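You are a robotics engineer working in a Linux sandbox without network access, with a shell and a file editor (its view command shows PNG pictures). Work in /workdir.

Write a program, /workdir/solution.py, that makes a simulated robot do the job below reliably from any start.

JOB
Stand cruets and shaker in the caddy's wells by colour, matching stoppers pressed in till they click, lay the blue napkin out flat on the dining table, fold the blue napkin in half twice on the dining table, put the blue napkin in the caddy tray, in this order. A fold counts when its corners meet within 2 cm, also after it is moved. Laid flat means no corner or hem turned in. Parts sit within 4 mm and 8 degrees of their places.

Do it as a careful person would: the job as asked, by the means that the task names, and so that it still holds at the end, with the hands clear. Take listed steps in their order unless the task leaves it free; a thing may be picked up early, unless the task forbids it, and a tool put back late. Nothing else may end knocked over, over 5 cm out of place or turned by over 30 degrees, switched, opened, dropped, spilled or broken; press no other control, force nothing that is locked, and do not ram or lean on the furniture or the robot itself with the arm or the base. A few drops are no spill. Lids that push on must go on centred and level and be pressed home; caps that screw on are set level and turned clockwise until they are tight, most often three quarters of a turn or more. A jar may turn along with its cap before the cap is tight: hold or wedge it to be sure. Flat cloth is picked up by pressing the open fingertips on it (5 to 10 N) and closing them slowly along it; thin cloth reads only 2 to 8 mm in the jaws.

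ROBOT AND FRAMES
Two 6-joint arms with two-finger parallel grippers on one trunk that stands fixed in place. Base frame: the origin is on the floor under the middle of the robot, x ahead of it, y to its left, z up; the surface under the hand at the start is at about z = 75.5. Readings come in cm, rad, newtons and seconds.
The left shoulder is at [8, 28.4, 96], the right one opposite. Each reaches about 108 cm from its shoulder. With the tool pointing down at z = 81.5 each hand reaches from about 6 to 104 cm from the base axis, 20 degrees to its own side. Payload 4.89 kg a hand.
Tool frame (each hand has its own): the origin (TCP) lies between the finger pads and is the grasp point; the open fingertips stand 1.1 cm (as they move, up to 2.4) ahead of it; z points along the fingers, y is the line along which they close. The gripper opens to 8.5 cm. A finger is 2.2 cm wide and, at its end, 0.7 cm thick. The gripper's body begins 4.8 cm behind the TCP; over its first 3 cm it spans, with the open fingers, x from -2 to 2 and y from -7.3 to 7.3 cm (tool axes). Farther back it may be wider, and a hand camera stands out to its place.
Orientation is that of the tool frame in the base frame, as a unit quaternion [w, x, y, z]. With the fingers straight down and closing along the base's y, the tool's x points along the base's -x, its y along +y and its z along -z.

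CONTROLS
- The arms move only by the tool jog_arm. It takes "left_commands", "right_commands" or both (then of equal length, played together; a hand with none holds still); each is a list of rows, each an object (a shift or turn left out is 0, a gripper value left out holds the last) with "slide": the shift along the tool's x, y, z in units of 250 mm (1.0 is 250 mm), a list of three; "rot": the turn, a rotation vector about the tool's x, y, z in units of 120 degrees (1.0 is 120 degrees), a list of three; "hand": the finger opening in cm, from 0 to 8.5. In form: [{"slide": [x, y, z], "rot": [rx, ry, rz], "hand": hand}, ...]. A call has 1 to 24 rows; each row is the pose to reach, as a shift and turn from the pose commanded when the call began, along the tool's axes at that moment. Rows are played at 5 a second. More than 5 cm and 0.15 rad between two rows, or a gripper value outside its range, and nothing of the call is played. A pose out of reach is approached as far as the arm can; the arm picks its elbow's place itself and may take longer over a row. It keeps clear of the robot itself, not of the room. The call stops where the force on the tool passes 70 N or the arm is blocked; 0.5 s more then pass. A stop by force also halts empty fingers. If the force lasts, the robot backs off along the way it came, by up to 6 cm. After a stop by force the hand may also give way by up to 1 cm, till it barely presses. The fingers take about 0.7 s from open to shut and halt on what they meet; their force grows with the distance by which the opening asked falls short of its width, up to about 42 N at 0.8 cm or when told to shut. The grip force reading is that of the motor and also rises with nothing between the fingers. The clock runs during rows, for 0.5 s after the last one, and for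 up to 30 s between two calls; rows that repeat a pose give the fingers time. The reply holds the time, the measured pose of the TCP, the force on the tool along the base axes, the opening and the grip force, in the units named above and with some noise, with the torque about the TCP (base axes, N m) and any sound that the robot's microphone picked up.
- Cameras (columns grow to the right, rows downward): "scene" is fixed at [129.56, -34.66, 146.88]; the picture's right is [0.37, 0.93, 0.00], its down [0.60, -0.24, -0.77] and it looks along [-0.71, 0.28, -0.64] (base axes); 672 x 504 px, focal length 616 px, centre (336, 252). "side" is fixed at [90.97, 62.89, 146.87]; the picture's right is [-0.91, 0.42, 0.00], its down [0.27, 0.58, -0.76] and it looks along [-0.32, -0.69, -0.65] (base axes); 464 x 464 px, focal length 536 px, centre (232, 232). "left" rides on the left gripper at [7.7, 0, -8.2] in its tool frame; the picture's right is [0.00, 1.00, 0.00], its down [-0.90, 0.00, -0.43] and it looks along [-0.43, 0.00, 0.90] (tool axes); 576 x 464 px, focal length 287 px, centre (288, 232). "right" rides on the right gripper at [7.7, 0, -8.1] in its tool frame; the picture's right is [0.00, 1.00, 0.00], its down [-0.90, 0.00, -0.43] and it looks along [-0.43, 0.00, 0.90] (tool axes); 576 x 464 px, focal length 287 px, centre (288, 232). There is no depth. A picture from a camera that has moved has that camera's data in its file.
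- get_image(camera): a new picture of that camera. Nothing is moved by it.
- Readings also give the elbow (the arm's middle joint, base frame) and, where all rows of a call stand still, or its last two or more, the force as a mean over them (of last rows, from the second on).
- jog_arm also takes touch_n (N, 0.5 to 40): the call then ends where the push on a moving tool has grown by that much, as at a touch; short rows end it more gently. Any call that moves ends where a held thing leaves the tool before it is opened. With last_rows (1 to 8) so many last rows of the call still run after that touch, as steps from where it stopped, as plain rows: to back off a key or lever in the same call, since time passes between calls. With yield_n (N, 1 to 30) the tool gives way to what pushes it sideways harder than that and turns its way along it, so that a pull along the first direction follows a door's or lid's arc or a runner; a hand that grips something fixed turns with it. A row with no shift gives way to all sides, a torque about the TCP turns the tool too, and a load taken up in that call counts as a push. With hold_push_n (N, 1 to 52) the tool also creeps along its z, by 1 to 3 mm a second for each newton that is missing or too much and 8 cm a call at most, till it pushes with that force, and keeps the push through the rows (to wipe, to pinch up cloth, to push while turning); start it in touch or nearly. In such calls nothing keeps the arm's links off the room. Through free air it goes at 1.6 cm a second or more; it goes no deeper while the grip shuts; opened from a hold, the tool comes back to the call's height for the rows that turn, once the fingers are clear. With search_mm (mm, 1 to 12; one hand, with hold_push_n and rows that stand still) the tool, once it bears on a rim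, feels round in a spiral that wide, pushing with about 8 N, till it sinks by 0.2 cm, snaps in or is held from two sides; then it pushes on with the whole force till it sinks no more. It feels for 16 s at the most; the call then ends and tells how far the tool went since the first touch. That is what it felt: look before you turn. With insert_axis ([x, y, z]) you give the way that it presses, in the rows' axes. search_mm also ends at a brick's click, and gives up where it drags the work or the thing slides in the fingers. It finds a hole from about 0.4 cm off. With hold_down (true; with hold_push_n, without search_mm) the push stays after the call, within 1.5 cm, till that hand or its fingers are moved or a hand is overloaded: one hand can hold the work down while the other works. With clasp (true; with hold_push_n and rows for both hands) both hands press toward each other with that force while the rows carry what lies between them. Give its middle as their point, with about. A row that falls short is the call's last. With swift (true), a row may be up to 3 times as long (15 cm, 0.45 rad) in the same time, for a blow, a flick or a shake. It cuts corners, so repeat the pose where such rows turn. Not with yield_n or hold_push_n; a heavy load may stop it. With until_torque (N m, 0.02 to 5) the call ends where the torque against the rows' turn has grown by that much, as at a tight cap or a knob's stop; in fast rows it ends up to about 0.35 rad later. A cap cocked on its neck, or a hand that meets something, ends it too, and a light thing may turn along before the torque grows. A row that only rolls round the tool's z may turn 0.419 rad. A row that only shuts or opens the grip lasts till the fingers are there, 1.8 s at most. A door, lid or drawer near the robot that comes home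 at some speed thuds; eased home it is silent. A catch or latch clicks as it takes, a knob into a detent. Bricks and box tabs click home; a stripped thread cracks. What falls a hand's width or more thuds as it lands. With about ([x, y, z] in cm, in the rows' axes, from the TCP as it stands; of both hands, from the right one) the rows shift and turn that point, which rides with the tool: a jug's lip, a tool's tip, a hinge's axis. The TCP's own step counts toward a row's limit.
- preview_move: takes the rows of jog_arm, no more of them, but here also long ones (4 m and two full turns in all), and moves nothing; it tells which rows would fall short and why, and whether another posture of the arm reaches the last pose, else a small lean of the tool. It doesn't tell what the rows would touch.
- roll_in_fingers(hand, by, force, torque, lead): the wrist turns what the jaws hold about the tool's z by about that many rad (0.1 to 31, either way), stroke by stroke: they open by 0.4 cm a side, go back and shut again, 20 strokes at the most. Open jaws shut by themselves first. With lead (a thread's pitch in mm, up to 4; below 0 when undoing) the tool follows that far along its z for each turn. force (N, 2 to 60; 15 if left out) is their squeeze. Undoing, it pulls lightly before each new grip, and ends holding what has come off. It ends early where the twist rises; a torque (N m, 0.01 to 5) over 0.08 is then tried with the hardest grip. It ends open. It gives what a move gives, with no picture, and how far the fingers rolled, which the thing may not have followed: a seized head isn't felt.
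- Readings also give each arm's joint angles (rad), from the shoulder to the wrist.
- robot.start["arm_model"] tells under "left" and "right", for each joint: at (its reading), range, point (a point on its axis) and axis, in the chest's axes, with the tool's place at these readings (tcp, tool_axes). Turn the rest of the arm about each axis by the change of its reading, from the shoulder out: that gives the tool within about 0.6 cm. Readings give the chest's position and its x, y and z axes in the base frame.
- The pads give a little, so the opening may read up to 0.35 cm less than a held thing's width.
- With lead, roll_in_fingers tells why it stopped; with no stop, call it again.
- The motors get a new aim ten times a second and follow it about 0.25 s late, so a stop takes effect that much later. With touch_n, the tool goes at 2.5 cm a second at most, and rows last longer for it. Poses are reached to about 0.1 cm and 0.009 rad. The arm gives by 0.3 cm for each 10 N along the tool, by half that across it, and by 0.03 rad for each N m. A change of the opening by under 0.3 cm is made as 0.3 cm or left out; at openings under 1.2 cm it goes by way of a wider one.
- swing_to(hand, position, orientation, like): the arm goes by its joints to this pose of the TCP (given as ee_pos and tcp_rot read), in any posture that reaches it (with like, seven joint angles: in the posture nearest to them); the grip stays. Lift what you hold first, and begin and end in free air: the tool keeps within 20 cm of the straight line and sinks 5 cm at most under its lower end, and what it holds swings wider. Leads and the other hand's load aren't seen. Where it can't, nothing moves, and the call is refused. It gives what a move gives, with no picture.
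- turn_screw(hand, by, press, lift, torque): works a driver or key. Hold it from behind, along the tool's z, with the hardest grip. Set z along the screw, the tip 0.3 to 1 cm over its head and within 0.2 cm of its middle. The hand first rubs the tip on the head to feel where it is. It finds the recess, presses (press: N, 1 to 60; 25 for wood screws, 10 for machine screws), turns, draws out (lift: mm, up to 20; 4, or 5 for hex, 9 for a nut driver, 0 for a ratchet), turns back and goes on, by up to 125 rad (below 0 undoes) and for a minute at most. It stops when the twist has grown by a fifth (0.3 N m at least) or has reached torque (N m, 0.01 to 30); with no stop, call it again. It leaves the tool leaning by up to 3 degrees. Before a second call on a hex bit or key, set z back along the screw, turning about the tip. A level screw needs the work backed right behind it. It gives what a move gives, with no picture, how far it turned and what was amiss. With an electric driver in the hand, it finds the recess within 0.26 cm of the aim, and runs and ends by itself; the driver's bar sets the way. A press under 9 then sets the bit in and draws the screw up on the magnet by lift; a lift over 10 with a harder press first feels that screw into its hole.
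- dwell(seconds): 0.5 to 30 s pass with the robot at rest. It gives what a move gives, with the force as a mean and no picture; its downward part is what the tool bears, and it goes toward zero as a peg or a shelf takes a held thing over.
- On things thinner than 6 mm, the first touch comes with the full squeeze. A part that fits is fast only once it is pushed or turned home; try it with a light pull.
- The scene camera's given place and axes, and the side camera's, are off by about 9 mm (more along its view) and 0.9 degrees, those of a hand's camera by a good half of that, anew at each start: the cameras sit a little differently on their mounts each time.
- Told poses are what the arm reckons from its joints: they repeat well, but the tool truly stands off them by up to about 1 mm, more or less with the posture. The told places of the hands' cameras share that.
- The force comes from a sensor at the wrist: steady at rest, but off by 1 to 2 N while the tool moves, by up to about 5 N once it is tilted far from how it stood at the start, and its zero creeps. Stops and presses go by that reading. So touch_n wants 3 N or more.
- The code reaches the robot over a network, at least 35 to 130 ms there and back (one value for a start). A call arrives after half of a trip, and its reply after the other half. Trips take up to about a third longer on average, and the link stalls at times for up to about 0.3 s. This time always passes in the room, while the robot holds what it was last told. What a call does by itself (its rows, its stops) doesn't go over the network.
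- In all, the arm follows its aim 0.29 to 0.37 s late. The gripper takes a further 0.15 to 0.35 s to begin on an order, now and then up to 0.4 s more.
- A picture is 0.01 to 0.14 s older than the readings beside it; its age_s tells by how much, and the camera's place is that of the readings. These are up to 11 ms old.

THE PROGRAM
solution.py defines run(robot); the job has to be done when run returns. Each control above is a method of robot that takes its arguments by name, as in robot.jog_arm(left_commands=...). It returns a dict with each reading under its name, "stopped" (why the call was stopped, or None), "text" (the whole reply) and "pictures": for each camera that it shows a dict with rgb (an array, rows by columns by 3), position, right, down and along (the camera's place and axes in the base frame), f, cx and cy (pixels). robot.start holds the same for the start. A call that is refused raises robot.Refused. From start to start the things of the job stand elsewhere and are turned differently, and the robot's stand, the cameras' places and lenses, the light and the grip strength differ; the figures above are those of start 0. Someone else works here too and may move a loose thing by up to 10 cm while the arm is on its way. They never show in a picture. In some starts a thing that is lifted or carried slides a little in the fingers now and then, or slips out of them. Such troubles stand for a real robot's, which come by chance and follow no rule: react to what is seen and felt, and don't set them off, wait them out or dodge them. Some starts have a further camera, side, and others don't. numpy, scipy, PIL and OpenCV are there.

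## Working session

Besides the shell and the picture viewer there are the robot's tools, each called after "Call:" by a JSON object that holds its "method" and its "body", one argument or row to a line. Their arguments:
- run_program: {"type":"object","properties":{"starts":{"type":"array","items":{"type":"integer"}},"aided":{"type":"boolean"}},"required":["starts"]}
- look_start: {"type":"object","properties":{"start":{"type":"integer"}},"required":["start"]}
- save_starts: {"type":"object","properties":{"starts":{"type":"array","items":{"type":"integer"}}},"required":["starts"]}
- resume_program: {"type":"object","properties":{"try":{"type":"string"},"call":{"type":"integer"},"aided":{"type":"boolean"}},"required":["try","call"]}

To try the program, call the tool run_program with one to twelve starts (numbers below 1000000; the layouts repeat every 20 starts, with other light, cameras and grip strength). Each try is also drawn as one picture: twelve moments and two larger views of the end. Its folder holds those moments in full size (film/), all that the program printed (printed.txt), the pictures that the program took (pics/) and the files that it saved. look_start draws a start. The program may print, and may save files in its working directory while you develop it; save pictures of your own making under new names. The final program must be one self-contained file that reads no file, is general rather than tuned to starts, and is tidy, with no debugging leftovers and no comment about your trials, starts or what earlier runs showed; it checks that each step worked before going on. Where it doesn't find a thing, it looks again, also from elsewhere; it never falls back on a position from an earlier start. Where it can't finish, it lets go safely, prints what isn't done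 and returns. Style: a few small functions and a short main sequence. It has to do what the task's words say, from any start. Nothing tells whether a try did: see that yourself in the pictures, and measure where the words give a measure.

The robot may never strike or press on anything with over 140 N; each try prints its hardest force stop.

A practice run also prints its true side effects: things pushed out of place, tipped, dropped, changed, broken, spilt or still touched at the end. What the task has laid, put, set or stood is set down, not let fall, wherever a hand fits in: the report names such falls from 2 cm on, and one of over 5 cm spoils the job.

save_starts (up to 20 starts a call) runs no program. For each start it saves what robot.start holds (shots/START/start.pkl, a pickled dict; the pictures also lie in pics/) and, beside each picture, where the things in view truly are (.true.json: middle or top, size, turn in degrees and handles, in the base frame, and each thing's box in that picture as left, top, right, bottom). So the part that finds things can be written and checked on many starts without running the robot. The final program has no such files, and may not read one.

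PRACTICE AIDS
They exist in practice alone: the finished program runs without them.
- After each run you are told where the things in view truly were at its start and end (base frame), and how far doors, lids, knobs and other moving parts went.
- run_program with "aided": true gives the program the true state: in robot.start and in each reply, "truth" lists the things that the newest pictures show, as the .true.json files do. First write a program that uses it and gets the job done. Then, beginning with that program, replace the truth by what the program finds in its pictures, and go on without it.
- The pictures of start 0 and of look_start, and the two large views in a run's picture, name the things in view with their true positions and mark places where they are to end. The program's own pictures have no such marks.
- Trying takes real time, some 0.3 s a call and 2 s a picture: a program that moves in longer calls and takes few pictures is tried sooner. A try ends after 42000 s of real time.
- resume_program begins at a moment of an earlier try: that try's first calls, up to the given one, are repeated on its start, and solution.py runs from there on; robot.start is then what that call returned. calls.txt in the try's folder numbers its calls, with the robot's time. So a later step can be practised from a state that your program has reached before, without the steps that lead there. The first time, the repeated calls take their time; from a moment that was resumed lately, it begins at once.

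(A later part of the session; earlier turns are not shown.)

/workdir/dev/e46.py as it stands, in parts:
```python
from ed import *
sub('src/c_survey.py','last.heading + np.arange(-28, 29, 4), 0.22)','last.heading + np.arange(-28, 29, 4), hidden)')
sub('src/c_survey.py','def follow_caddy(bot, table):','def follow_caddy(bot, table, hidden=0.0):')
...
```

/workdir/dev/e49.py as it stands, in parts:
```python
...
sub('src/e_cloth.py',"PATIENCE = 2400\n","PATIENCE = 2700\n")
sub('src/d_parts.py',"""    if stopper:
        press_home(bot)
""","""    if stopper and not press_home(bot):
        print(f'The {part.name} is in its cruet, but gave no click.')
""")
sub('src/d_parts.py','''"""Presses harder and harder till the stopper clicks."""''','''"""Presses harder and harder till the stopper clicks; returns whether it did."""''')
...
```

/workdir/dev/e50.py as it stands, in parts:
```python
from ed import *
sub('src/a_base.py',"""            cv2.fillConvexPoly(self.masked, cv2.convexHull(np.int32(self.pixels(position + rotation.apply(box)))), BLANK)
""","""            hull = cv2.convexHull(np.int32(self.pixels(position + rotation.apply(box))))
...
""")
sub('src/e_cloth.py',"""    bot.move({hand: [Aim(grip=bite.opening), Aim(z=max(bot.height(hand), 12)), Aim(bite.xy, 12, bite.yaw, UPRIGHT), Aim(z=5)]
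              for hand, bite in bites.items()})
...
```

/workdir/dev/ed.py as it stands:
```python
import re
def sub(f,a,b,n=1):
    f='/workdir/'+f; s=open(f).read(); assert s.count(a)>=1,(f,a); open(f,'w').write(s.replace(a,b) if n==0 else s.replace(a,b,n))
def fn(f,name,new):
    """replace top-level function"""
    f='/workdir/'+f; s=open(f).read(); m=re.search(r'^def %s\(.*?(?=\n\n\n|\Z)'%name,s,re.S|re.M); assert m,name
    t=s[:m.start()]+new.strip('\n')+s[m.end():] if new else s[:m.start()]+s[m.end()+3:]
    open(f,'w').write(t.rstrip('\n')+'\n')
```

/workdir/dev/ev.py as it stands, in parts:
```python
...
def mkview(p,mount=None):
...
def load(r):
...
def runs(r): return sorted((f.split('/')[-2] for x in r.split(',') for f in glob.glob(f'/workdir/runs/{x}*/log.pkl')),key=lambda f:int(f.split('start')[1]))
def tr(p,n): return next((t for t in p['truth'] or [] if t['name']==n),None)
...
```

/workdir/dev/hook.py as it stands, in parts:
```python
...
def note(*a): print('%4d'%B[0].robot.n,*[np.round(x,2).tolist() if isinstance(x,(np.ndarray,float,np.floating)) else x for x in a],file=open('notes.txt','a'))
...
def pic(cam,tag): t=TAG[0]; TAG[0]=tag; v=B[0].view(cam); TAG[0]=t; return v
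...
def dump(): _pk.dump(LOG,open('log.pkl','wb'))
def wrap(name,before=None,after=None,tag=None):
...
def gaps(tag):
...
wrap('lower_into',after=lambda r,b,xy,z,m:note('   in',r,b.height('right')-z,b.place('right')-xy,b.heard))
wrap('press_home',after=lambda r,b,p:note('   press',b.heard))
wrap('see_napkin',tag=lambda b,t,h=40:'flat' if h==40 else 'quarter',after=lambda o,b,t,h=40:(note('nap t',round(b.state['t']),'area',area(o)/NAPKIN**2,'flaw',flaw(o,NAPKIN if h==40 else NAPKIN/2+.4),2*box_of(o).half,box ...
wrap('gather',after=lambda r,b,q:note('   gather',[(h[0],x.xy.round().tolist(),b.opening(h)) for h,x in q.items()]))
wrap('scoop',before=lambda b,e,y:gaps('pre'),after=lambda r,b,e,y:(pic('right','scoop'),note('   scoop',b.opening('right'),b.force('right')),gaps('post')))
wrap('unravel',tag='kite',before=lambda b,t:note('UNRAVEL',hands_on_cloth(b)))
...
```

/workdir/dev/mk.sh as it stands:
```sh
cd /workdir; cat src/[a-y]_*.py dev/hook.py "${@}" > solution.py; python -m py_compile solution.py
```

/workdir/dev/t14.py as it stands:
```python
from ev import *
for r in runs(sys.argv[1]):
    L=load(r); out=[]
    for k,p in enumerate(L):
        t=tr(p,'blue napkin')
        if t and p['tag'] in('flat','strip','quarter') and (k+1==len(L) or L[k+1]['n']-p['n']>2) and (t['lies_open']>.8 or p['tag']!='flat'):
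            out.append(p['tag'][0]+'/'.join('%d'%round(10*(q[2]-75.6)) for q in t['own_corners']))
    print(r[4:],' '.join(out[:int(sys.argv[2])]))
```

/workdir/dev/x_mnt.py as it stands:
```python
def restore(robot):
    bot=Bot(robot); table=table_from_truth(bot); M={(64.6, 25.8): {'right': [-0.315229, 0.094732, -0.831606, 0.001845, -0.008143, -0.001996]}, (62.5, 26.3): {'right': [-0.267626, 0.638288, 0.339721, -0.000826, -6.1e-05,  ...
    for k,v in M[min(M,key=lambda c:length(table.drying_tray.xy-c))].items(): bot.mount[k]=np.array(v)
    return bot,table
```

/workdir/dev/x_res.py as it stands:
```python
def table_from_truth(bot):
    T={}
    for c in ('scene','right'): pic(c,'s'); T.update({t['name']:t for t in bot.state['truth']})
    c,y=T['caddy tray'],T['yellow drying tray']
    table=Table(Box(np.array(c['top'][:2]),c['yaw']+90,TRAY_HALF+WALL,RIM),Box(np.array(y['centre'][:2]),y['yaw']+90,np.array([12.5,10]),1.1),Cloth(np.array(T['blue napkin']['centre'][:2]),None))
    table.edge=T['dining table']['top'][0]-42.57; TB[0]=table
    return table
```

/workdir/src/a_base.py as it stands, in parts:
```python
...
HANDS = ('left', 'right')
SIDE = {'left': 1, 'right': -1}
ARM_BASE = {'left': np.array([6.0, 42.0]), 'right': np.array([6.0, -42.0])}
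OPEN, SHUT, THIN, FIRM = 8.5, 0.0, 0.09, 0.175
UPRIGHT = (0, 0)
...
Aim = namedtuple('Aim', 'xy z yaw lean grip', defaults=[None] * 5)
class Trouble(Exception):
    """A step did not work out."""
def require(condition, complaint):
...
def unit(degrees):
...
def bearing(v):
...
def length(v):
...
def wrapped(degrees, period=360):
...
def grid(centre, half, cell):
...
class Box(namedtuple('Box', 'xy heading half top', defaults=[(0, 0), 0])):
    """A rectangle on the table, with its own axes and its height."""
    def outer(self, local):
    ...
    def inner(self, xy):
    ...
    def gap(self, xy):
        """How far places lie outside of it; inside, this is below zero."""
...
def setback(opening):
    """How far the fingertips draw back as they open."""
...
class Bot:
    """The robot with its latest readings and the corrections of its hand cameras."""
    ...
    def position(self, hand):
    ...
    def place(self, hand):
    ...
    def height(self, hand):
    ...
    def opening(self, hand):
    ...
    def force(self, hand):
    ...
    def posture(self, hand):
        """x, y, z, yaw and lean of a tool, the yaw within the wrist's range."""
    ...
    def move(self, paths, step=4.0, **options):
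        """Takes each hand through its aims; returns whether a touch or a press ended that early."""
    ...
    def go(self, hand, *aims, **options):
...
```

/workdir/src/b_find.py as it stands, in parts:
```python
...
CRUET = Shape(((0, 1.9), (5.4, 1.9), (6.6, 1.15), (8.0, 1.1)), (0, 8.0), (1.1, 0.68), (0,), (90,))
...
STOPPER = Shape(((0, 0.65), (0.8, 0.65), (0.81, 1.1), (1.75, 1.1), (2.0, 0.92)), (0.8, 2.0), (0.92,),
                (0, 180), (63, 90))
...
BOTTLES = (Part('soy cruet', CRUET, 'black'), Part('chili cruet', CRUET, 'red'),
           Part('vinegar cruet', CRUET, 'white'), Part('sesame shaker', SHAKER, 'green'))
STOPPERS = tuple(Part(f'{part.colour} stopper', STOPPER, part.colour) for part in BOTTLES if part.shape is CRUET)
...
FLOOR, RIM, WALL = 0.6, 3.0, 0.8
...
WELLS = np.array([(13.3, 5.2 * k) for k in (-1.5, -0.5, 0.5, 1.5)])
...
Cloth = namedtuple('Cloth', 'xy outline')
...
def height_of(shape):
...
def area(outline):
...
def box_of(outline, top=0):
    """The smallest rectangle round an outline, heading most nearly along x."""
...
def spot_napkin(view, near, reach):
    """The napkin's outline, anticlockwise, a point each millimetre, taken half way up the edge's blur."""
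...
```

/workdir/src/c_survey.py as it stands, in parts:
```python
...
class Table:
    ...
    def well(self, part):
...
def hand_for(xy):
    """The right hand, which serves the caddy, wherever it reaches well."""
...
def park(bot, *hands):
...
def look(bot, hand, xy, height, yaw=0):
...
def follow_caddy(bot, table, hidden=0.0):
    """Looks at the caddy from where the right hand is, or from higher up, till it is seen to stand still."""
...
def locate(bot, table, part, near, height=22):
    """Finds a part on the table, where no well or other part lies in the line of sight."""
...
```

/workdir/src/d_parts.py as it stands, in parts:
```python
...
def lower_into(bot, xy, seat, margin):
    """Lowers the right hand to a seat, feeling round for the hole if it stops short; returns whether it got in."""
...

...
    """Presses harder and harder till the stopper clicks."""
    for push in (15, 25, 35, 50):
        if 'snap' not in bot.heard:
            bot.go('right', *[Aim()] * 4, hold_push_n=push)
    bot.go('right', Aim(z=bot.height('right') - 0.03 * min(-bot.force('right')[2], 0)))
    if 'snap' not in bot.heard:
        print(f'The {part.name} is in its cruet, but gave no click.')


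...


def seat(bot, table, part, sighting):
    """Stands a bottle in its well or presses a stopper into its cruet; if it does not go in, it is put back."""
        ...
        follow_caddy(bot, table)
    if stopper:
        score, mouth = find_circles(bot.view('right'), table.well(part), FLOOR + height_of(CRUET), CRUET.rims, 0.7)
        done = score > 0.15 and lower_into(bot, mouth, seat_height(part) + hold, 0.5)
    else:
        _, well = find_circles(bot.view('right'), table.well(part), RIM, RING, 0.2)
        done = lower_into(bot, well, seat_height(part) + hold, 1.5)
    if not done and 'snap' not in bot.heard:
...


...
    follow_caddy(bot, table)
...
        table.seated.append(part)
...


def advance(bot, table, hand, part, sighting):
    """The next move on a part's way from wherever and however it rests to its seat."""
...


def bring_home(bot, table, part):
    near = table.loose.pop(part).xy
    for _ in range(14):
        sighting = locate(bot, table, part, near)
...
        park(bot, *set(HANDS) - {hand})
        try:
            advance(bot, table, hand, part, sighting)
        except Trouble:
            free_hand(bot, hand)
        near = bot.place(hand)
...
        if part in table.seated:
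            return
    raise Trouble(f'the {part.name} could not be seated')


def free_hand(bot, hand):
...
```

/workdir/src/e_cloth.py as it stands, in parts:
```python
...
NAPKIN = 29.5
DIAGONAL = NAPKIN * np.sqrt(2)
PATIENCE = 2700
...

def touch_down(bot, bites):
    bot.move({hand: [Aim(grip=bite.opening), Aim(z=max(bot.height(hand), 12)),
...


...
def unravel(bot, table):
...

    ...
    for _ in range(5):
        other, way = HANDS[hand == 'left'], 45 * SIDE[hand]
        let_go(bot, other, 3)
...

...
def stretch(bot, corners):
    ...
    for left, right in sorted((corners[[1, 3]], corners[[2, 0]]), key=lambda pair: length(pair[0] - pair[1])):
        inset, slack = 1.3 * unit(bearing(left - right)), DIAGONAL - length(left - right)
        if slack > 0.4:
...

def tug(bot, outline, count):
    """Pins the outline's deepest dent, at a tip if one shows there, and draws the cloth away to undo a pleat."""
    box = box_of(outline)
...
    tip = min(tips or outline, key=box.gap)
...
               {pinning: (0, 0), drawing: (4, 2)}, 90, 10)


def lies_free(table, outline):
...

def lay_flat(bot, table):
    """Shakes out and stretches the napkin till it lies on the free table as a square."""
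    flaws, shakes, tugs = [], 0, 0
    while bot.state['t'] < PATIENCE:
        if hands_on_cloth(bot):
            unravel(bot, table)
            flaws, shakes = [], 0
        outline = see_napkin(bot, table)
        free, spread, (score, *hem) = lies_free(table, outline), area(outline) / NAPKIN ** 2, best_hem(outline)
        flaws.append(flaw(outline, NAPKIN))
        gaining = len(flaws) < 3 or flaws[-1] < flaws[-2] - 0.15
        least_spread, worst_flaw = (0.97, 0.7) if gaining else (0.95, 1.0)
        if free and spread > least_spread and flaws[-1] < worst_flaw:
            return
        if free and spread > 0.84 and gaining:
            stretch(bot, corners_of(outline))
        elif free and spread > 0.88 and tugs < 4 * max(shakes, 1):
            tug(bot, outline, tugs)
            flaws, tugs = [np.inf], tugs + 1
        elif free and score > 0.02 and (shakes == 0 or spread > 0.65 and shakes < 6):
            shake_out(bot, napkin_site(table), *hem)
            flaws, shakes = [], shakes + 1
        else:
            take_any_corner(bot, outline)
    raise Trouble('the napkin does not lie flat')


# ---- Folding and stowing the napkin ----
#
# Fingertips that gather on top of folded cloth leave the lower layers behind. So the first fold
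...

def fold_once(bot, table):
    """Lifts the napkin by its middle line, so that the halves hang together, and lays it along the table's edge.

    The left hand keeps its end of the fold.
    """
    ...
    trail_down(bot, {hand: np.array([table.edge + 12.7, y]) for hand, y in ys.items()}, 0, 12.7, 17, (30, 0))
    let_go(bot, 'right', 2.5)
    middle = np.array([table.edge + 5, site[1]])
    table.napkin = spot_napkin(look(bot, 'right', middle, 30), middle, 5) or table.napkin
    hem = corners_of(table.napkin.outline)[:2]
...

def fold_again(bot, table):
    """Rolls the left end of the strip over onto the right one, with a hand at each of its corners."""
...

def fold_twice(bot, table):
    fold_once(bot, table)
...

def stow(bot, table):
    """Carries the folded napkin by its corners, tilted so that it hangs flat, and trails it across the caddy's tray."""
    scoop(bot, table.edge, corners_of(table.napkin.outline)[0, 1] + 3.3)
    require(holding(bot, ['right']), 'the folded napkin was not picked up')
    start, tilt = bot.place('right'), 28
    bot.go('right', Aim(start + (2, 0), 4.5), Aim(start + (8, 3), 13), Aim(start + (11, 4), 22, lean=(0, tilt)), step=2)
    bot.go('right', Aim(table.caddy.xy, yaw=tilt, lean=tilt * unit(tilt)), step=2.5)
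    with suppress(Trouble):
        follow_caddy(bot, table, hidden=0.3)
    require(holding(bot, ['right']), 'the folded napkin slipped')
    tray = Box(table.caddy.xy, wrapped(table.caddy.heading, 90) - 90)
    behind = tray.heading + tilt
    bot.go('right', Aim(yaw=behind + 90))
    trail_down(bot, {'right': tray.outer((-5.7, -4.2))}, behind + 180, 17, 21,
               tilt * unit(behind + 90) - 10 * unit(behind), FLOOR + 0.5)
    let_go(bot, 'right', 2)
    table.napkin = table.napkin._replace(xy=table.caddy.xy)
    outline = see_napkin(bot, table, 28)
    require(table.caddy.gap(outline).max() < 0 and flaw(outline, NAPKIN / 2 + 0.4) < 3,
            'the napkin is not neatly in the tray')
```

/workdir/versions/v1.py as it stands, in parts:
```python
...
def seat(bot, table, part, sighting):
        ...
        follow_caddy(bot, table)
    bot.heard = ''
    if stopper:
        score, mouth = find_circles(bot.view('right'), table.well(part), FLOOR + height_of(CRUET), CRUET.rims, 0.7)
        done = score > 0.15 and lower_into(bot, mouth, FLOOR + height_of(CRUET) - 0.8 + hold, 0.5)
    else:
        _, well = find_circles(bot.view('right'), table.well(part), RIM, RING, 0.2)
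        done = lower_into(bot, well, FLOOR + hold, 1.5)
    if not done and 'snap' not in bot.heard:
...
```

```bash
cd /workdir/dev && cat > e51.py <<'E'
from ed import *
fn('src/e_cloth.py','tug','''
def tug(bot, outline, count):
    """Pins the outline's deepest dent, at a tip if one shows there, and draws the cloth away to undo a pleat."""
    box = box_of(outline)
    tips = [tip.xy for tip in sharp_corners(outline) if box.gap(tip.xy) < box.gap(outline).min() / 3]
    tip = min(tips or outline, key=box.gap)
    inward = bearing(box.xy - tip)
    far = box.outer(np.clip(box.inner(tip + 24 * unit(inward + (0, 40, -40)[count % 3])), 2 - box.half, box.half - 2))
    pinning, drawing = HANDS if far[1] < tip[1] else HANDS[::-1]
    draw_apart(bot, {pinning: tip + (0.2, -0.1)[count % 2] * unit(inward), drawing: far},
               {pinning: (0, 0), drawing: (4, 2)}, 90, 10)
''')
sub('src/d_parts.py','''def seat(bot, table, part, sighting):''','''def seat_height(part):
    """How high the foot of a seated part is."""
    return FLOOR + (height_of(CRUET) - 0.8 if part.shape is STOPPER else 0)


def seat(bot, table, part, sighting):''')
sub('src/d_parts.py',"lower_into(bot, mouth, FLOOR + height_of(CRUET) - 0.8 + hold, 0.5)","lower_into(bot, mouth, seat_height(part) + hold, 0.5)")
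sub('src/d_parts.py',"lower_into(bot, well, FLOOR + hold, 1.5)","lower_into(bot, well, seat_height(part) + hold, 1.5)")
sub('src/d_parts.py','''def advance(bot''','''def feel_seat(bot, table, part):
    """Feels with the shut fingers whether a mishap has left a part in its seat; a stopper there is pressed home."""
    top = seat_height(part) + height_of(part.shape)
    bot.go('right', Aim(table.well(part), 14, wrapped(table.caddy.heading + 45, 180) - 135), Aim())
    follow_caddy(bot, table)
    bot.go('right', Aim(table.well(part), grip=SHUT), Aim(z=top + 2))
    bot.go('right', Aim(z=top - 1), step=0.3, touch_n=3)
    if abs(bot.height('right') - top) < 0.6:
        table.seated.append(part)
        if part.shape is STOPPER:
            press_home(bot, part)
    bot.go('right', Aim(z=14))


def advance(bot''')
fn('src/d_parts.py','press_home','''
def press_home(bot, part):
    """Presses harder and harder till the stopper clicks."""
    for push in (15, 25, 35, 50):
        if 'snap' not in bot.heard:
            bot.go('right', *[Aim()] * 4, hold_push_n=push)
    bot.go('right', Aim(z=bot.height('right') - 0.03 * min(-bot.force('right')[2], 0)))
    if 'snap' not in bot.heard:
        print(f'The {part.name} is in its cruet, but gave no click.')
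''')
sub('src/d_parts.py',"""    if stopper and not press_home(bot):
        print(f'The {part.name} is in its cruet, but gave no click.')
""","""    if stopper:
        press_home(bot, part)
""")
sub('src/d_parts.py',"""    bot.heard = ''
    if stopper:
""","""    if stopper:
""")
fn('src/d_parts.py','bring_home','''
def bring_home(bot, table, part):
    near = table.loose.pop(part).xy
    for _ in range(14):
        sighting = locate(bot, table, part, near)
        hand, bot.heard = hand_for(sighting.xy), ''
        park(bot, *set(HANDS) - {hand})
        try:
            advance(bot, table, hand, part, sighting)
        except Trouble:
            free_hand(bot, hand)
        near = bot.place(hand)
        if part not in table.seated and length(near - table.well(part)) < 6:
            feel_seat(bot, table, part)
        if part in table.seated:
            return
    raise Trouble(f'the {part.name} could not be seated')
''')
E
python e51.py; sed -i "s/wrap('press_home',after=lambda r,b:/wrap('press_home',after=lambda r,b,p:/" hook.py
cat > x_w.py <<'E'
wrap('tug',before=lambda b,o,c:note('   TUG',c))
wrap('draw_apart',before=lambda b,t,p,turn,push:turn and note('   at',t['left'],t['right']),after=lambda r,b,t,p,turn,push:0)
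def run(robot):
    bot,table=restore(robot)
    try:
        o=see_napkin(bot,table)
        for c in ((1,2,4,5) if area(o)/NAPKIN**2>.9 else (0,1,2,3,4,5)):
            try: tug(bot,o,c)
            except Trouble: bot.move({h:[Aim(z=12)] for h in HANDS})
            o=see_napkin(bot,table); stretch(bot,corners_of(o)); o=see_napkin(bot,table)
            if flaw(o,NAPKIN)<.7: break
    except Trouble: pass
    finally: dump()
E
sh mk.sh dev/x_res.py dev/x_mnt.py dev/x_w.py
```

```text
(no output)
```

Call:
{"method": "resume_program", "body": {
  "try": "060_start106",
  "call": 356,
  "aided": true
}}

```text
start 106: the program ran to its end; ended at 1094 s after 104 calls; force stops 0; side effects: none; picture: runs/062_start106/film.png
truly, at the start (base frame, cm): table caddy middle [65.4, -36.8, 77.0], turned -88.0 degrees; soy cruet middle [66.0, 21.6, 80.0], turned -77.0 degrees; vinegar cruet middle [71.4, 32.0, 80.0], turned -77.0 degrees; chili cruet middle [73.4, 23.2, 80.0], turned -77.0 degrees; sesame shaker middle [64.1, 30.3, 79.2], turned -77.0 degrees; black stopper middle [56.5, 29.7, 77.0], turned -77.0 degrees; white stopper middle [58.9, 18.9, 77.0], turned -77.0 degrees; red stopper middle [57.7, 24.3, 77.0], turned -77.0 degrees; blue napkin middle [66.5, -2.9, 77.4], its own corners [[57.6, -9.1, 75.7], [60.0, -0.1, 75.6], [64.3, 11.3, 77.3], [77.2, -8.7, 75.6]], 33% lying open; dining table top [85.0, -5.0, 75.5], turned 90.0 degrees; caddy tray top [62.3, -36.9, 76.1], turned -88.0 degrees; yellow drying tray middle [64.6, 25.8, 76.0], turned -77.0 degrees
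truly, at the end (base frame, cm): table caddy middle [65.5, -36.4, 77.0], turned -89.0 degrees; soy cruet middle [75.6, -28.5, 80.1], turned -76.0 degrees; vinegar cruet middle [75.7, -33.7, 80.1], turned -79.0 degrees; chili cruet middle [75.8, -38.9, 80.1], turned -75.0 degrees; sesame shaker middle [75.8, -44.0, 79.3], turned -78.0 degrees; black stopper middle [75.6, -28.5, 84.3], turned -77.0 degrees; white stopper middle [75.7, -33.7, 84.3], turned -78.0 degrees; red stopper middle [75.8, -38.9, 84.3], turned -77.0 degrees; blue napkin middle [68.1, -7.0, 75.6], its own corners [[54.4, -22.5, 75.6], [52.7, 7.1, 75.8], [82.4, 7.6, 75.9], [83.0, -21.2, 75.8]], 95% lying open; dining table top [85.0, -5.0, 75.5], turned 90.0 degrees; caddy tray top [62.4, -36.5, 76.1], turned -89.0 degrees; yellow drying tray middle [64.6, 25.8, 76.0], turned -77.0 degrees
```

Call:
{"method": "resume_program", "body": {
  "try": "060_start110",
  "call": 312,
  "aided": true
}}

```text
start 110: the program ran to its end; ended at 1134 s after 168 calls; force stops 0; side effects: none; picture: runs/063_start110/film.png
truly, at the start (base frame, cm): table caddy middle [65.6, -37.1, 77.0], turned -93.0 degrees; soy cruet middle [62.7, 21.8, 80.0], turned -93.0 degrees; vinegar cruet middle [70.7, 30.4, 80.0], turned -93.0 degrees; chili cruet middle [70.2, 21.4, 80.0], turned -93.0 degrees; sesame shaker middle [63.2, 30.8, 79.2], turned -93.0 degrees; black stopper middle [55.8, 32.2, 77.0], turned -93.0 degrees; white stopper middle [55.2, 21.3, 77.0], turned -93.0 degrees; red stopper middle [55.5, 26.7, 77.0], turned -93.0 degrees; blue napkin middle [66.5, -2.9, 77.4], its own corners [[57.6, -9.1, 75.7], [60.0, -0.1, 75.6], [64.3, 11.3, 77.3], [77.2, -8.7, 75.6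]], 33% lying open; dining table top [85.0, -5.0, 75.5], turned 90.0 degrees; caddy tray top [62.5, -37.0, 76.1], turned -93.0 degrees; yellow drying tray middle [62.5, 26.3, 76.0], turned -93.0 degrees
truly, at the end (base frame, cm): table caddy middle [65.7, -37.0, 77.0], turned -93.0 degrees; soy cruet middle [76.3, -29.8, 80.1], turned -97.0 degrees; vinegar cruet middle [76.0, -35.0, 80.1], turned -97.0 degrees; chili cruet middle [75.8, -40.2, 80.1], turned -96.0 degrees; sesame shaker middle [75.5, -45.4, 79.3], turned -97.0 degrees; black stopper middle [76.3, -29.8, 84.3], turned -97.0 degrees; white stopper middle [76.0, -35.0, 84.3], turned -96.0 degrees; red stopper middle [75.8, -40.2, 84.3], turned -97.0 degrees; blue napkin middle [65.2, -6.1, 75.7], its own corners [[51.2, -21.7, 75.6], [50.4, 8.1, 75.6], [79.1, 9.6, 75.6], [80.7, -20.1, 75.6]], 97% lying open; dining table top [85.0, -5.0, 75.5], turned 90.0 degrees; caddy tray top [62.6, -36.9, 76.1], turned -93.0 degrees; yellow drying tray middle [62.5, 26.3, 76.0], turned -93.0 degrees
```

```bash
cd /workdir/dev; for r in 062_start106 063_start110; do grep -v "true open" ../runs/$r/notes.txt | cut -c1-60 | awk '/nap/{printf "%s:A%s F%s | ",$1,$6,$8;next}{$1="";printf "%s | ",$0}END{print ""}'; done; python s4.py 062_start106 220 7 flat; cp m0.png m1.png; python s4.py 063_start110 220 7 flat; python -c "
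import cv2,numpy as np
a,b=cv2.imread('m1.png'),cv2.imread('m0.png'); cv2.imwrite('m0.png',np.vstack([a,b]))"
```

```text
6:A0.97 F1.06 |  TUG 1 |  at [57.15, -17.54] [81.04, -20.5] | 17:A0.95 F1.41 | 33:A0.98 F1.01 |  TUG 2 |  at [79.26, 3.49] [80.41, -20.33] | 44:A0.97 F1.01 | 60:A0.98 F1.07 |  TUG 4 |  at [58.72, -19.31] [82.52, -20.72] | 71:A0.96 F0.98 | 82:A0.97 F0.77 |  TUG 5 |  at [79.89, 1.88] [82.47, -22.06] | 93:A0.95 F1.32 | 104:A0.95 F1.02 | 
6:A0.71 F3.75 |  TUG 0 |  at [78.73, 1.04] [56.85, -8.34] | 17:A0.74 F2.88 | 33:A0.74 F3.57 |  TUG 1 |  at [75.28, 10.14] [72.86, -12.68] | 44:A0.78 F4.76 | 60:A0.87 F4.35 |  TUG 2 |  at [49.2, 8.91] [54.41, -14.36] | 71:A0.86 F3.71 | 87:A0.88 F4.08 |  TUG 3 |  at [61.42, 8.41] [67.21, -14.9] | 98:A0.87 F2.93 | 114:A0.92 F3.36 |  TUG 4 |  at [55.33, 7.74] [77.26, 2.99] | 125:A0.92 F2.25 | 141:A0.95 F2.04 |  TUG 5 |  at [61.57, 7.97] [53.58, -14.49] | 152:A0.9 F2.56 | 168:A0.97 F1.36 | 
```

View /workdir/dev/m0.png

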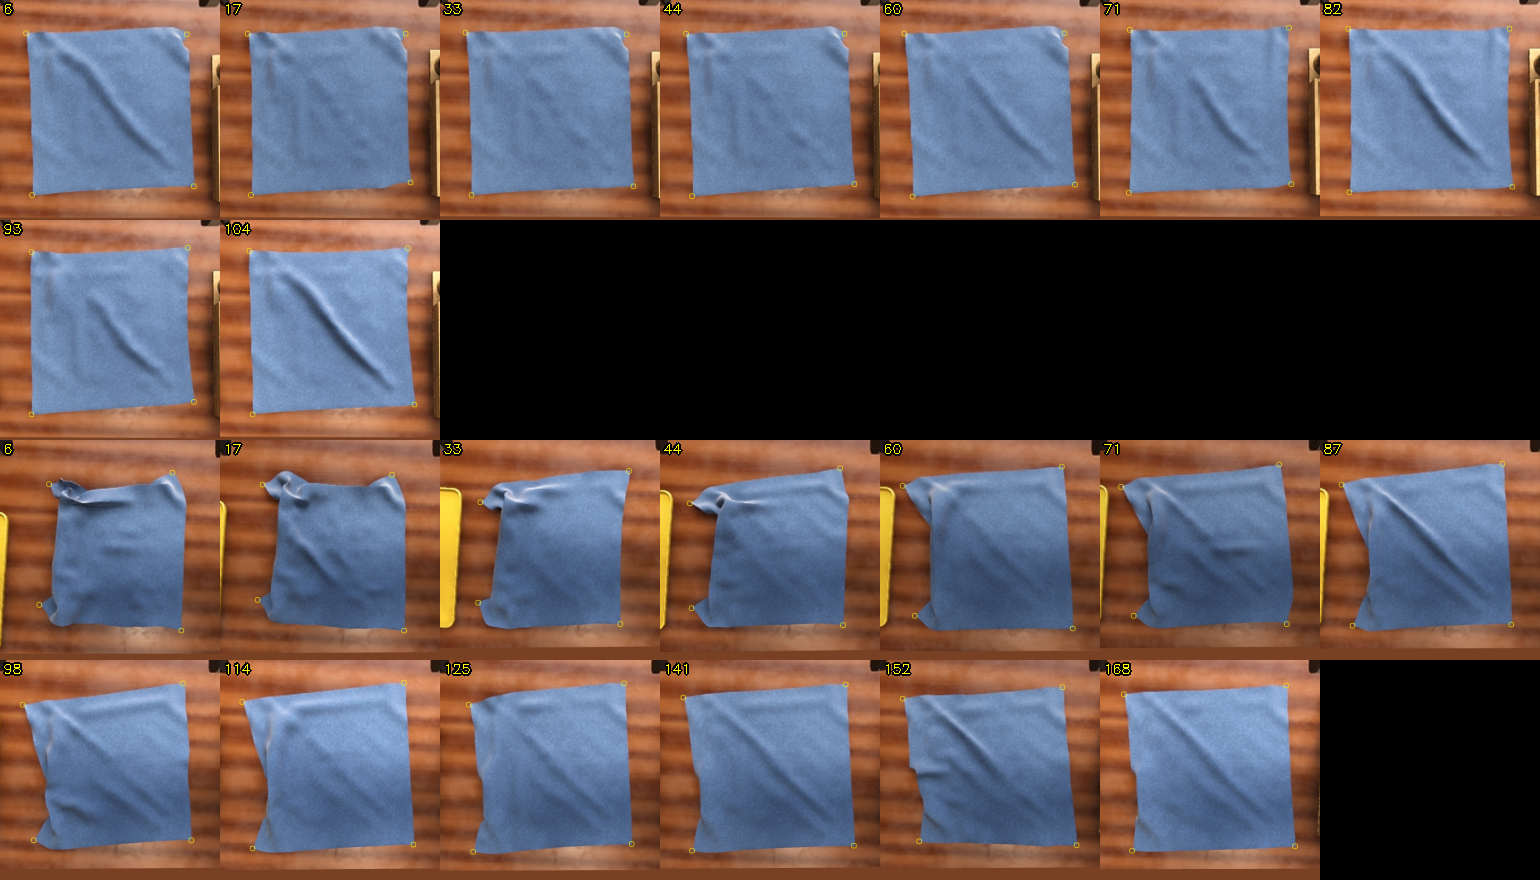

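```bash
cd /workdir/dev && cat > t18.py <<'E'
from ev import *
from multiprocessing import Pool
def one(r):
    L=load(r); out=[]
    for k,p in enumerate(L):
        t=tr(p,'blue napkin')
        if t and p['tag']=='flat' and (k+1==len(L) or L[k+1]['n']-p['n']>2) and t['lies_open']>.93 and len(out)<6:
            v=mkview(p); o=spot_napkin(v,np.array(t['centre'][:2]),13).outline; f=flaw(o,NAPKIN)
            if f>1.15: continue
            S=sharp_corners(o); sc=[min(S,key=lambda c:length(c.xy-q)).score for q in corners_of(o)]
            a,b=(np.roll(o,t_,0) for t_ in (-15,15)); m=(a+b)/2-o; n=(a-b)/length(a-b)[:,None]; notch=(m[:,0]*n[:,1]-m[:,1]*n[:,0]).max()
            out.append('%d:F%.2f c%.2f n%.2f'%(p['n'],f,min(sc),notch))
    return r+' '+' | '.join(out)
with Pool(4) as P: print('\n'.join(P.map(one,runs('058')+runs('062')+runs('059')+runs('043')+[r for r in runs('049') if r[-2:] in('23','24','29','30','34','39')])))
E
timeout 550 python t18.py
```

```text
058_start37 107:F0.71 c1.04 n0.24 | 118:F0.91 c1.04 n0.21 | 145:F1.14 c1.04 n0.19 | 156:F1.08 c1.04 n0.19
062_start106 6:F1.04 c0.42 n0.73 | 33:F1.00 c0.46 n0.70 | 44:F1.10 c0.27 n0.69 | 60:F1.08 c0.30 n0.75 | 71:F1.00 c0.95 n0.18 | 82:F0.76 c1.01 n0.18
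059_start36 28:F0.70 c0.77 n0.14
043_start2 119:F0.74 c0.64 n0.35 | 130:F0.69 c0.63 n0.33
043_start5 125:F0.72 c0.98 n0.14
043_start7 115:F0.44 c0.99 n0.20
043_start9 147:F0.53 c0.79 n0.27
043_start10 120:F0.52 c0.94 n0.13
043_start11 130:F0.51 c0.84 n0.16
043_start13 119:F0.70 c0.97 n0.15
043_start15 127:F0.85 c0.77 n0.19 | 138:F0.79 c0.84 n0.24
043_start16 
043_start17 141:F0.91 c0.98 n0.15 | 152:F0.58 c0.94 n0.10 | 188:F0.61 c0.99 n0.18
043_start18 113:F0.71 c1.01 n0.28 | 124:F0.82 c1.02 n0.27
043_start19 110:F0.52 c0.66 n0.15
049_start23 358:F0.57 c0.63 n0.13
049_start24 340:F0.68 c0.93 n0.15
049_start29 331:F0.67 c0.96 n0.25
049_start30 319:F0.56 c0.82 n0.14
049_start34 357:F0.61 c0.87 n0.25
049_start39 332:F0.48 c0.90 n0.12
```

```bash
cd /workdir/dev && cat > e52.py <<'E'
from ed import *
sub('src/e_cloth.py','''def touch_down(bot''','''def notch(outline):
    """How deep the outline's deepest notch is, under a chord of 3 cm."""
    behind, ahead = ((np.roll(outline, turn, 0) - outline) @ [1, 1j] for turn in (15, -15))
    return ((behind.conj() * ahead).imag / abs(ahead - behind)).max()


def touch_down(bot''')
fn('src/e_cloth.py','lay_flat','''
def lay_flat(bot, table):
    """Shakes out, stretches and tugs at the napkin till it lies on the free table as a square."""
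    flaws, shakes, tugs = [], 0, 0
    while bot.state['t'] < PATIENCE:
        if hands_on_cloth(bot):
            unravel(bot, table)
            flaws, shakes = [], 0
        outline = see_napkin(bot, table)
        free, spread, (score, *hem) = lies_free(table, outline), area(outline) / NAPKIN ** 2, best_hem(outline)
        flaws.append(max(flaw(outline, NAPKIN), 2 * notch(outline)))
        gaining = len(flaws) < 3 or flaws[-1] < flaws[-2] - 0.15
        least_spread, worst_flaw = (0.97, 0.7) if gaining else (0.95, 1 + tugs / 16)
        roughly_square = free and spread > 0.68 and flaws[-1] < 7
        if free and spread > least_spread and flaws[-1] < worst_flaw:
            return
        if roughly_square and gaining:
            stretch(bot, corners_of(outline))
        elif roughly_square and tugs < 8:
            tug(bot, outline, tugs)
            stretch(bot, corners_of(see_napkin(bot, table)))
            tugs += 1
        elif free and score > 0.02 and (shakes == 0 or spread > 0.65 and shakes < 4):
            shake_out(bot, napkin_site(table), *hem)
            flaws, shakes, tugs = [], shakes + 1, 0
        else:
            take_any_corner(bot, outline)
    raise Trouble('the napkin does not lie flat')
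''')
sub('src/e_cloth.py',"inset, slack = 1.3 * unit(bearing(left - right)), DIAGONAL - length(left - right)","inset, slack = 1.3 * unit(bearing(left - right)), min(DIAGONAL - length(left - right), 7)")
E
python e52.py; python - <<'E'
import sys; sys.argv=['x']
from ev import *
L=load('062_start106')
for n in (6,71):
    p=[p for p in L if p['n']<=n and p['tag']=='flat'][-1]; o=spot_napkin(mkview(p),np.array(tr(p,'blue napkin')['centre'][:2]),13).outline; print(n,notch(o))
E
python t14.py 049 7 | cut -c1-150; python t14.py 043 7 | cut -c1-150
```

```text
6 0.7334518428133101
71 0.1759556923384621
start20 f0/2/12/0 f0/2/12/0 f0/2/12/0 s-3/-1/-11/-5 q-2/-1/13/-4 f12/0/5/0 f6/0/15/0
start22 f0/2/18/0 f0/1/11/0 s-4/1/-9/-4 q-3/-2/16/-3
start23 f0/3/14/0 f0/2/14/0 s-2/1/-9/-3 q-1/0/17/-2 q6/8/22/6
start24 f0/2/6/0 f0/2/8/0 s-1/2/-1/-2 q-1/0/11/-2 q6/7/16/6
start29 f0/2/3/0 f0/1/4/0 s-4/2/-4/-5 q-2/-1/3/-3 q7/8/12/6
start30 f0/2/5/0 f0/1/6/0 s-3/2/-2/-4 q-2/4/6/-3 q7/8/15/6
start33 f0/2/3/0 f0/2/2/0 s-3/0/-5/-4 q-2/2/5/-4
start34 f0/2/12/0 f0/2/13/8 f0/2/10/6 s-1/2/-6/-3 q-1/3/11/-2 q8/10/20/6
start35 f0/3/6/0 f0/2/7/0 s-2/2/-1/-3 q-1/1/7/-1
start36 f0/3/5/0 f0/2/6/0 f0/2/6/0
start37 f0/3/7/0 f0/1/7/0 f0/2/6/0 f0/2/5/0 f4/0/6/0 f3/0/6/0 f3/0/6/0
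start39 f0/2/11/0 f0/1/13/0 s-3/2/-7/-4 q-2/3/10/-2 q7/8/16/6
start2 f0/3/6/0 f0/2/4/0 f0/2/5/0 s-2/1/-4/-2 q0/2/4/-1 q6/8/13/6
start5 f0/2/5/1 f0/2/6/1 s-2/2/-2/-2 q0/1/8/-1 q7/8/16/6
start7 f0/2/11/1 f0/2/14/1 s-4/4/-6/-5 q-2/0/10/-4 q7/8/18/6
start9 f0/3/4/0 f0/2/2/0 s-3/2/-2/-3
start10 f0/2/0/0 f0/2/0/0 s-4/5/3/-5 q-3/-1/5/-5 q7/7/8/6
start11 f0/3/13/0 f0/2/13/1 s-1/4/-8/-2 q-1/0/12/-2 q6/8/20/6
start13 f0/3/4/0 f0/2/4/0 s-4/1/-5/-6
start15 f0/2/6/0 f0/1/7/0 f0/1/7/0 s-4/0/-2/-4
start16 f0/1/0/1 f3/0/0/0 f5/0/0/0 f6/0/0/0 f7/0/0/0 f4/0/0/1
start17 f0/2/3/0 f0/2/3/5 f0/2/1/5 f0/2/1/5 f7/0/1/6 f3/1/1/5 s4/-1/-7/-5
start18 f0/2/6/1 f0/2/6/3 f0/2/6/3 s-5/1/-6/-6 q-4/3/7/-4 q6/8/12/6
start19 f0/2/12/0 f0/1/13/0 s-3/3/-7/-4 q-1/1/9/-3 q6/7/17/6
```

```bash
cd /workdir/dev && cat > x_w.py <<'E'
def run(robot):
    bot=Bot(robot)
    def rep(tag,*hs): note(tag,*[x for h in hs for x in (h[0],bot.posture(h).round(),np.array(bot.state[h+'_joint angles']))])
    def safe(tag,paths,**o):
        try: bot.move(paths,**o)
        except Trouble: pass
        rep(tag,*paths)
    try:
        for edge,yl in ((42.4,10),(42.4,15),(47.4,20)):
            park(bot,*HANDS)
            safe('stow',{'right':[Aim((edge-1,yl-3.3),13,-90,(-42,0),7)]})
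        for edge,yc in ((42.4,-13),(42.4,0),(47.4,4)):
            park(bot,*HANDS)
            safe('hold',{'right':[Aim((edge+12.7,yc-12.7),13,90,(30,0),SHUT)]})
            safe('scoop',{'left':[Aim((edge+5,yc),22,0,UPRIGHT),Aim((edge-2,yc-12.4),13,-90,(-42,0),7)]})
            safe('end',{h:[Aim((x-.7*-SIDE[h]*np.sin(np.pi*r),yc-12.5+25*r),13,SIDE[h]*(180*r-90)) for r in np.arange(1,11)/10] for h,x in (('left',edge),('right',edge+12.7))},step=2.5)
    finally: dump()
E
sh mk.sh dev/x_w.py; python - <<'E'
import pickle,glob
s=pickle.load(open(sorted(glob.glob('/workdir/shots/*/start.pkl'))[0],'rb'))
for h in ('left','right'):
    m=s['arm_model'][h]; J=m['joints'] if 'joints' in m else m
    print(h,[j['range'] for j in J] if isinstance(J,list) else J.keys())
E
```

```text
left dict_keys(['at', 'range', 'point', 'axis', 'slides', 'tcp', 'tool_axes'])
right dict_keys(['at', 'range', 'point', 'axis', 'slides', 'tcp', 'tool_axes'])
```

Call:
{"method": "run_program", "body": {
  "starts": [2],
  "aided": true
}}

```text
start 2: the program ran to its end; ended at 116 s after 34 calls; force stops 0; side effects: none; picture: runs/064_start2/film.png
truly, at the start (base frame, cm): table caddy middle [76.0, -36.0, 77.0], turned -90.0 degrees; soy cruet middle [74.6, 22.7, 80.0], turned -91.0 degrees; vinegar cruet middle [82.2, 31.7, 80.0], turned -91.0 degrees; chili cruet middle [82.1, 22.7, 80.0], turned -91.0 degrees; sesame shaker middle [74.7, 31.7, 79.2], turned -91.0 degrees; black stopper middle [67.2, 32.8, 77.0], turned -91.0 degrees; white stopper middle [67.1, 21.8, 77.0], turned -91.0 degrees; red stopper middle [67.2, 27.3, 77.0], turned -91.0 degrees; blue napkin middle [76.5, -2.9, 77.4], its own corners [[67.6, -9.1, 75.7], [70.0, -0.1, 75.6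], [74.3, 11.3, 77.3], [87.2, -8.7, 75.6]], 33% lying open; dining table top [95.0, -5.0, 75.5], turned 90.0 degrees; caddy tray top [72.9, -36.0, 76.1], turned -90.0 degrees; yellow drying tray middle [74.2, 27.2, 76.0], turned -91.0 degrees
truly, at the end (base frame, cm): table caddy middle [76.0, -36.0, 77.0], turned -90.0 degrees; soy cruet middle [74.6, 22.7, 80.0], turned -91.0 degrees; vinegar cruet middle [82.2, 31.7, 80.0], turned -91.0 degrees; chili cruet middle [82.1, 22.7, 80.0], turned -91.0 degrees; sesame shaker middle [74.7, 31.7, 79.2], turned -91.0 degrees; black stopper middle [67.2, 32.8, 77.0], turned -91.0 degrees; white stopper middle [67.1, 21.8, 77.0], turned -91.0 degrees; red stopper middle [67.2, 27.3, 77.0], turned -91.0 degrees; blue napkin middle [76.5, -2.9, 77.4], its own corners [[67.6, -9.1, 75.7], [70.0, -0.1, 75.6], [74.3, 11.3, 77.3], [87.2, -8.7, 75.6]], 33% lying open; dining table top [95.0, -5.0, 75.5], turned 90.0 degrees; caddy tray top [72.9, -36.0, 76.1], turned -90.0 degrees; yellow drying tray middle [74.2, 27.2, 76.0], turned -91.0 degrees
```

```bash
cd /workdir/dev; cut -c1-230 ../runs/064_start2/notes.txt
```

```text
   3 stow r [41.0, 7.0, 13.0, -90.0, -42.0, 0.0] [0.96, 0.43, 0.0, 2.07, 2.96, 2.15, 2.39]
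   6 stow r [42.0, 12.0, 12.0, -90.0, -42.0, 0.0] [1.01, 0.51, 0.0, 1.92, 2.87, 2.18, 2.44]
   9 stow r [47.0, 17.0, 13.0, -90.0, -42.0, 0.0] [0.98, 0.61, 0.0, 1.72, 2.79, 2.16, 2.42]
  12 hold r [55.0, -26.0, 13.0, 90.0, 30.0, 0.0] [0.05, 0.47, 0.0, 1.56, 1.51, 1.55, -1.53]
  14 scoop l [41.0, -25.0, 14.0, -84.0, -39.0, 0.0] [1.11, 0.67, 0.0, 1.52, 2.55, 2.17, -0.46]
  16 end l [42.0, -0.0, 13.0, 90.0, -39.0, 0.0] [0.84, 0.32, 0.0, 2.21, 3.03, 2.06, 2.29] r [55.0, -0.0, 13.0, -90.0, 30.0, 0.0] [0.41, 0.7, 0.0, 1.18, 1.41, 1.38, 1.93]
  21 hold r [55.0, -13.0, 13.0, 90.0, 30.0, 1.0] [0.25, 0.57, 0.0, 1.4, 1.46, 1.46, -1.36]
  23 scoop l [40.0, -12.0, 13.0, -90.0, -42.0, 0.0] [1.03, 0.5, 0.0, 1.92, 2.85, 2.18, -0.67]
  25 end l [42.0, 13.0, 13.0, 90.0, -42.0, 0.0] [0.61, 0.18, 0.0, 2.53, 3.34, 1.96, 2.05] r [55.0, 12.0, 13.0, -90.0, 30.0, 0.0] [0.56, 0.93, 0.0, 0.78, 1.25, 1.31, 2.07]
  30 hold r [60.0, -9.0, 13.0, 90.0, 30.0, 0.0] [0.28, 0.71, 0.0, 1.16, 1.37, 1.44, -1.32]
  32 scoop l [45.0, -8.0, 13.0, -90.0, -42.0, -0.0] [0.92, 0.48, 0.0, 1.98, 2.95, 2.13, -0.8]
  34 end l [47.0, 16.0, 13.0, 90.0, -41.0, -0.0] [0.43, 0.19, 0.0, 2.52, 3.38, 1.85, 1.9] r [60.0, 17.0, 13.0, -90.0, 30.0, -0.0] [0.56, 1.26, 0.0, 0.13, 0.94, 1.3, 2.07]
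```

```bash
cd /workdir/dev && cat > e53.py <<'E'
from ed import *
F='src/e_cloth.py'
sub('src/a_base.py',"SIDE = {'left': 1, 'right': -1}\n","SIDE = {'left': 1, 'right': -1}\nOTHER = {'left': 'right', 'right': 'left'}\n")
for f in ('c_survey','d_parts','e_cloth'): sub(f'src/{f}.py',"park(bot, *set(HANDS) - {hand})","park(bot, OTHER[hand])",0)
sub(F,"other, way = HANDS[hand == 'left'], 45 * SIDE[hand]","other, way = OTHER[hand], 45 * SIDE[hand]")
fn(F,'scoop','''
def scoop(bot, hand, edge, y, yaw):
    """Brings a hand's lower finger up under the overhanging hems and shuts the upper one on them."""
    def lower_tip(x, z, grip=7):
        x, z = (edge + x, z) + grip / 2 * unit(42) + setback(grip) * unit(-48)
        return Aim((x, y), z, yaw, (-42, 0), grip)

    bot.go(hand, lower_tip(-3, 8), lower_tip(-3, 0), lower_tip(-2.5, -3.5), step=3)
    bot.go(hand, lower_tip(-0.15, -3.5), lower_tip(-0.15, -0.5), lower_tip(0.3, 0.45), step=0.7)
    bot.go(hand, *(lower_tip(0.3, 0.45, grip) for grip in (*np.linspace(6.3, 1.3, 8), SHUT, SHUT)))
''')
sub(F,'def fold_once(bot, table):','def fold_once(bot, table, keeper):')
sub(F,'The left hand keeps its end of the fold.','One hand, the keeper, keeps its end of the fold.')
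sub(F,"    let_go(bot, 'right', 2.5)\n    middle","    let_go(bot, OTHER[keeper], 2.5)\n    middle")
sub(F,"spot_napkin(look(bot, 'right', middle, 30), middle, 5)","spot_napkin(look(bot, OTHER[keeper], middle, 30), middle, 5)")
fn(F,'fold_again','''
def fold_again(bot, table, keeper):
    """Rolls the keeper's end of the strip over onto the other one, with a hand at each of its corners."""
    scooper, side, ends = OTHER[keeper], SIDE[keeper], corners_of(table.napkin.outline)[:2, 1]
    scoop(bot, scooper, table.edge, ends.mean() + side * (np.ptp(ends) / 2 - 2.3), 90 * side)
    require(holding(bot, HANDS), 'the end of the strip was not picked up')

    def aim(hand, part):
        x, y, z = bot.position(hand)
        roll = min(part / 0.85, 1)
        x -= 0.4 * part + 0.7 * side * SIDE[hand] * np.sin(np.pi * roll)
        z += np.interp(part, (0, 0.2, 0.4, 0.7, 1), (0, 5.4, 7.2, 5.4, 0.7))
        return Aim((x, y + part * (ends.sum() + 0.1 * side - 2 * y)), z, SIDE[hand] * (180 * roll - 90), grip=SHUT)

    bot.move({hand: [aim(hand, part) for part in np.arange(1, 11) / 10] for hand in HANDS}, step=1.5)
    bot.go(scooper, Aim(z=bot.height(scooper) + 0.3, grip=1.3), Aim(),
           Aim(bot.place(scooper) - (3.5, 0), lean=(-36, 0)), Aim(z=13, lean=UPRIGHT), step=1)
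    let_go(bot, keeper, 2.5)
''')
fn(F,'fold_twice','''
def keeper_for(table):
    return 'right'


def fold_twice(bot, table):
    fold_once(bot, table, keeper_for(table))
    fold_again(bot, table, keeper_for(table))
    require(flaw(see_napkin(bot, table, 28), NAPKIN / 2 + 0.4) < 1.5, 'the corners of the folds do not meet')
''')
fn(F,'stow','''
def stow(bot, table):
    """Carries the folded napkin by its corners, tilted so that it hangs flat, and trails it across the caddy's tray."""
    side, ends = SIDE[keeper_for(table)], corners_of(table.napkin.outline)[:2, 1]
    scoop(bot, 'right', table.edge, ends.mean() - side * (np.ptp(ends) / 2 - 3.3), 90 * side)
    require(holding(bot, ['right']), 'the folded napkin was not picked up')
    start, tilt = bot.place('right'), 28 * side
    bot.go('right', Aim(start + (2, 0), 4.5), Aim(start + (8, 3 * side), 13),
           Aim(start + (11, 4 * side), 22, lean=(0, tilt)), step=2)
    bot.go('right', Aim(table.caddy.xy, yaw=tilt, lean=abs(tilt) * unit(tilt)), step=2.5)
    with suppress(Trouble):
        follow_caddy(bot, table, hidden=0.3)
    require(holding(bot, ['right']), 'the folded napkin slipped')
    tray = Box(table.caddy.xy, wrapped(table.caddy.heading, 90) - 90 * side)
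    behind = tray.heading + tilt
    bot.go('right', Aim(yaw=behind + 90 * side))
    trail_down(bot, {'right': tray.outer((-5.7, -4.2 * side))}, behind + 180, 17, 21,
               tilt * unit(behind + 90) - 10 * unit(behind), FLOOR + 0.5)
    let_go(bot, 'right', 2)
    table.napkin = table.napkin._replace(xy=table.caddy.xy)
    outline = see_napkin(bot, table, 28)
    require(table.caddy.gap(outline).max() < 0 and flaw(outline, NAPKIN / 2 + 0.4) < 3,
            'the napkin is not neatly in the tray')
''')
sub('dev/hook.py',"wrap('scoop',before=lambda b,e,y:gaps('pre'),after=lambda r,b,e,y:(pic('right','scoop'),note('   scoop',b.opening('right'),b.force('right')),gaps('post')))",
"""wrap('scoop',before=lambda b,h,e,y,w:gaps('pre'),after=lambda r,b,h,e,y,w:(pic(h,'scoop'),note('   scoop',b.opening(h),b.force(h)),gaps('post')))
wrap('tug',before=lambda b,o,c:note('   TUG',c))
wrap('feel_seat',after=lambda r,b,t,p:note('   FEEL',p.name,p in t.seated))""")
E
python e53.py; grep -n "HANDS) -" ../src/*.py
cat > x_w.py <<'E'
def run(robot):
    bot=Bot(robot); table=table_from_truth(bot); table.napkin=Cloth(table.napkin.xy,table.napkin.xy+grid((0,0),8,8).reshape(-1,2))
    table.wells=dict(zip(('green','red','white','black'),WELLS))
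    try:
        free_hand(bot,'right'); feel_seat(bot,table,BOTTLES[0]); feel_seat(bot,table,BOTTLES[2]); feel_seat(bot,table,STOPPERS[0])
    except Trouble: pass
    finally: dump()
E
sh mk.sh dev/x_res.py dev/x_w.py
```

```text
(no output)
```

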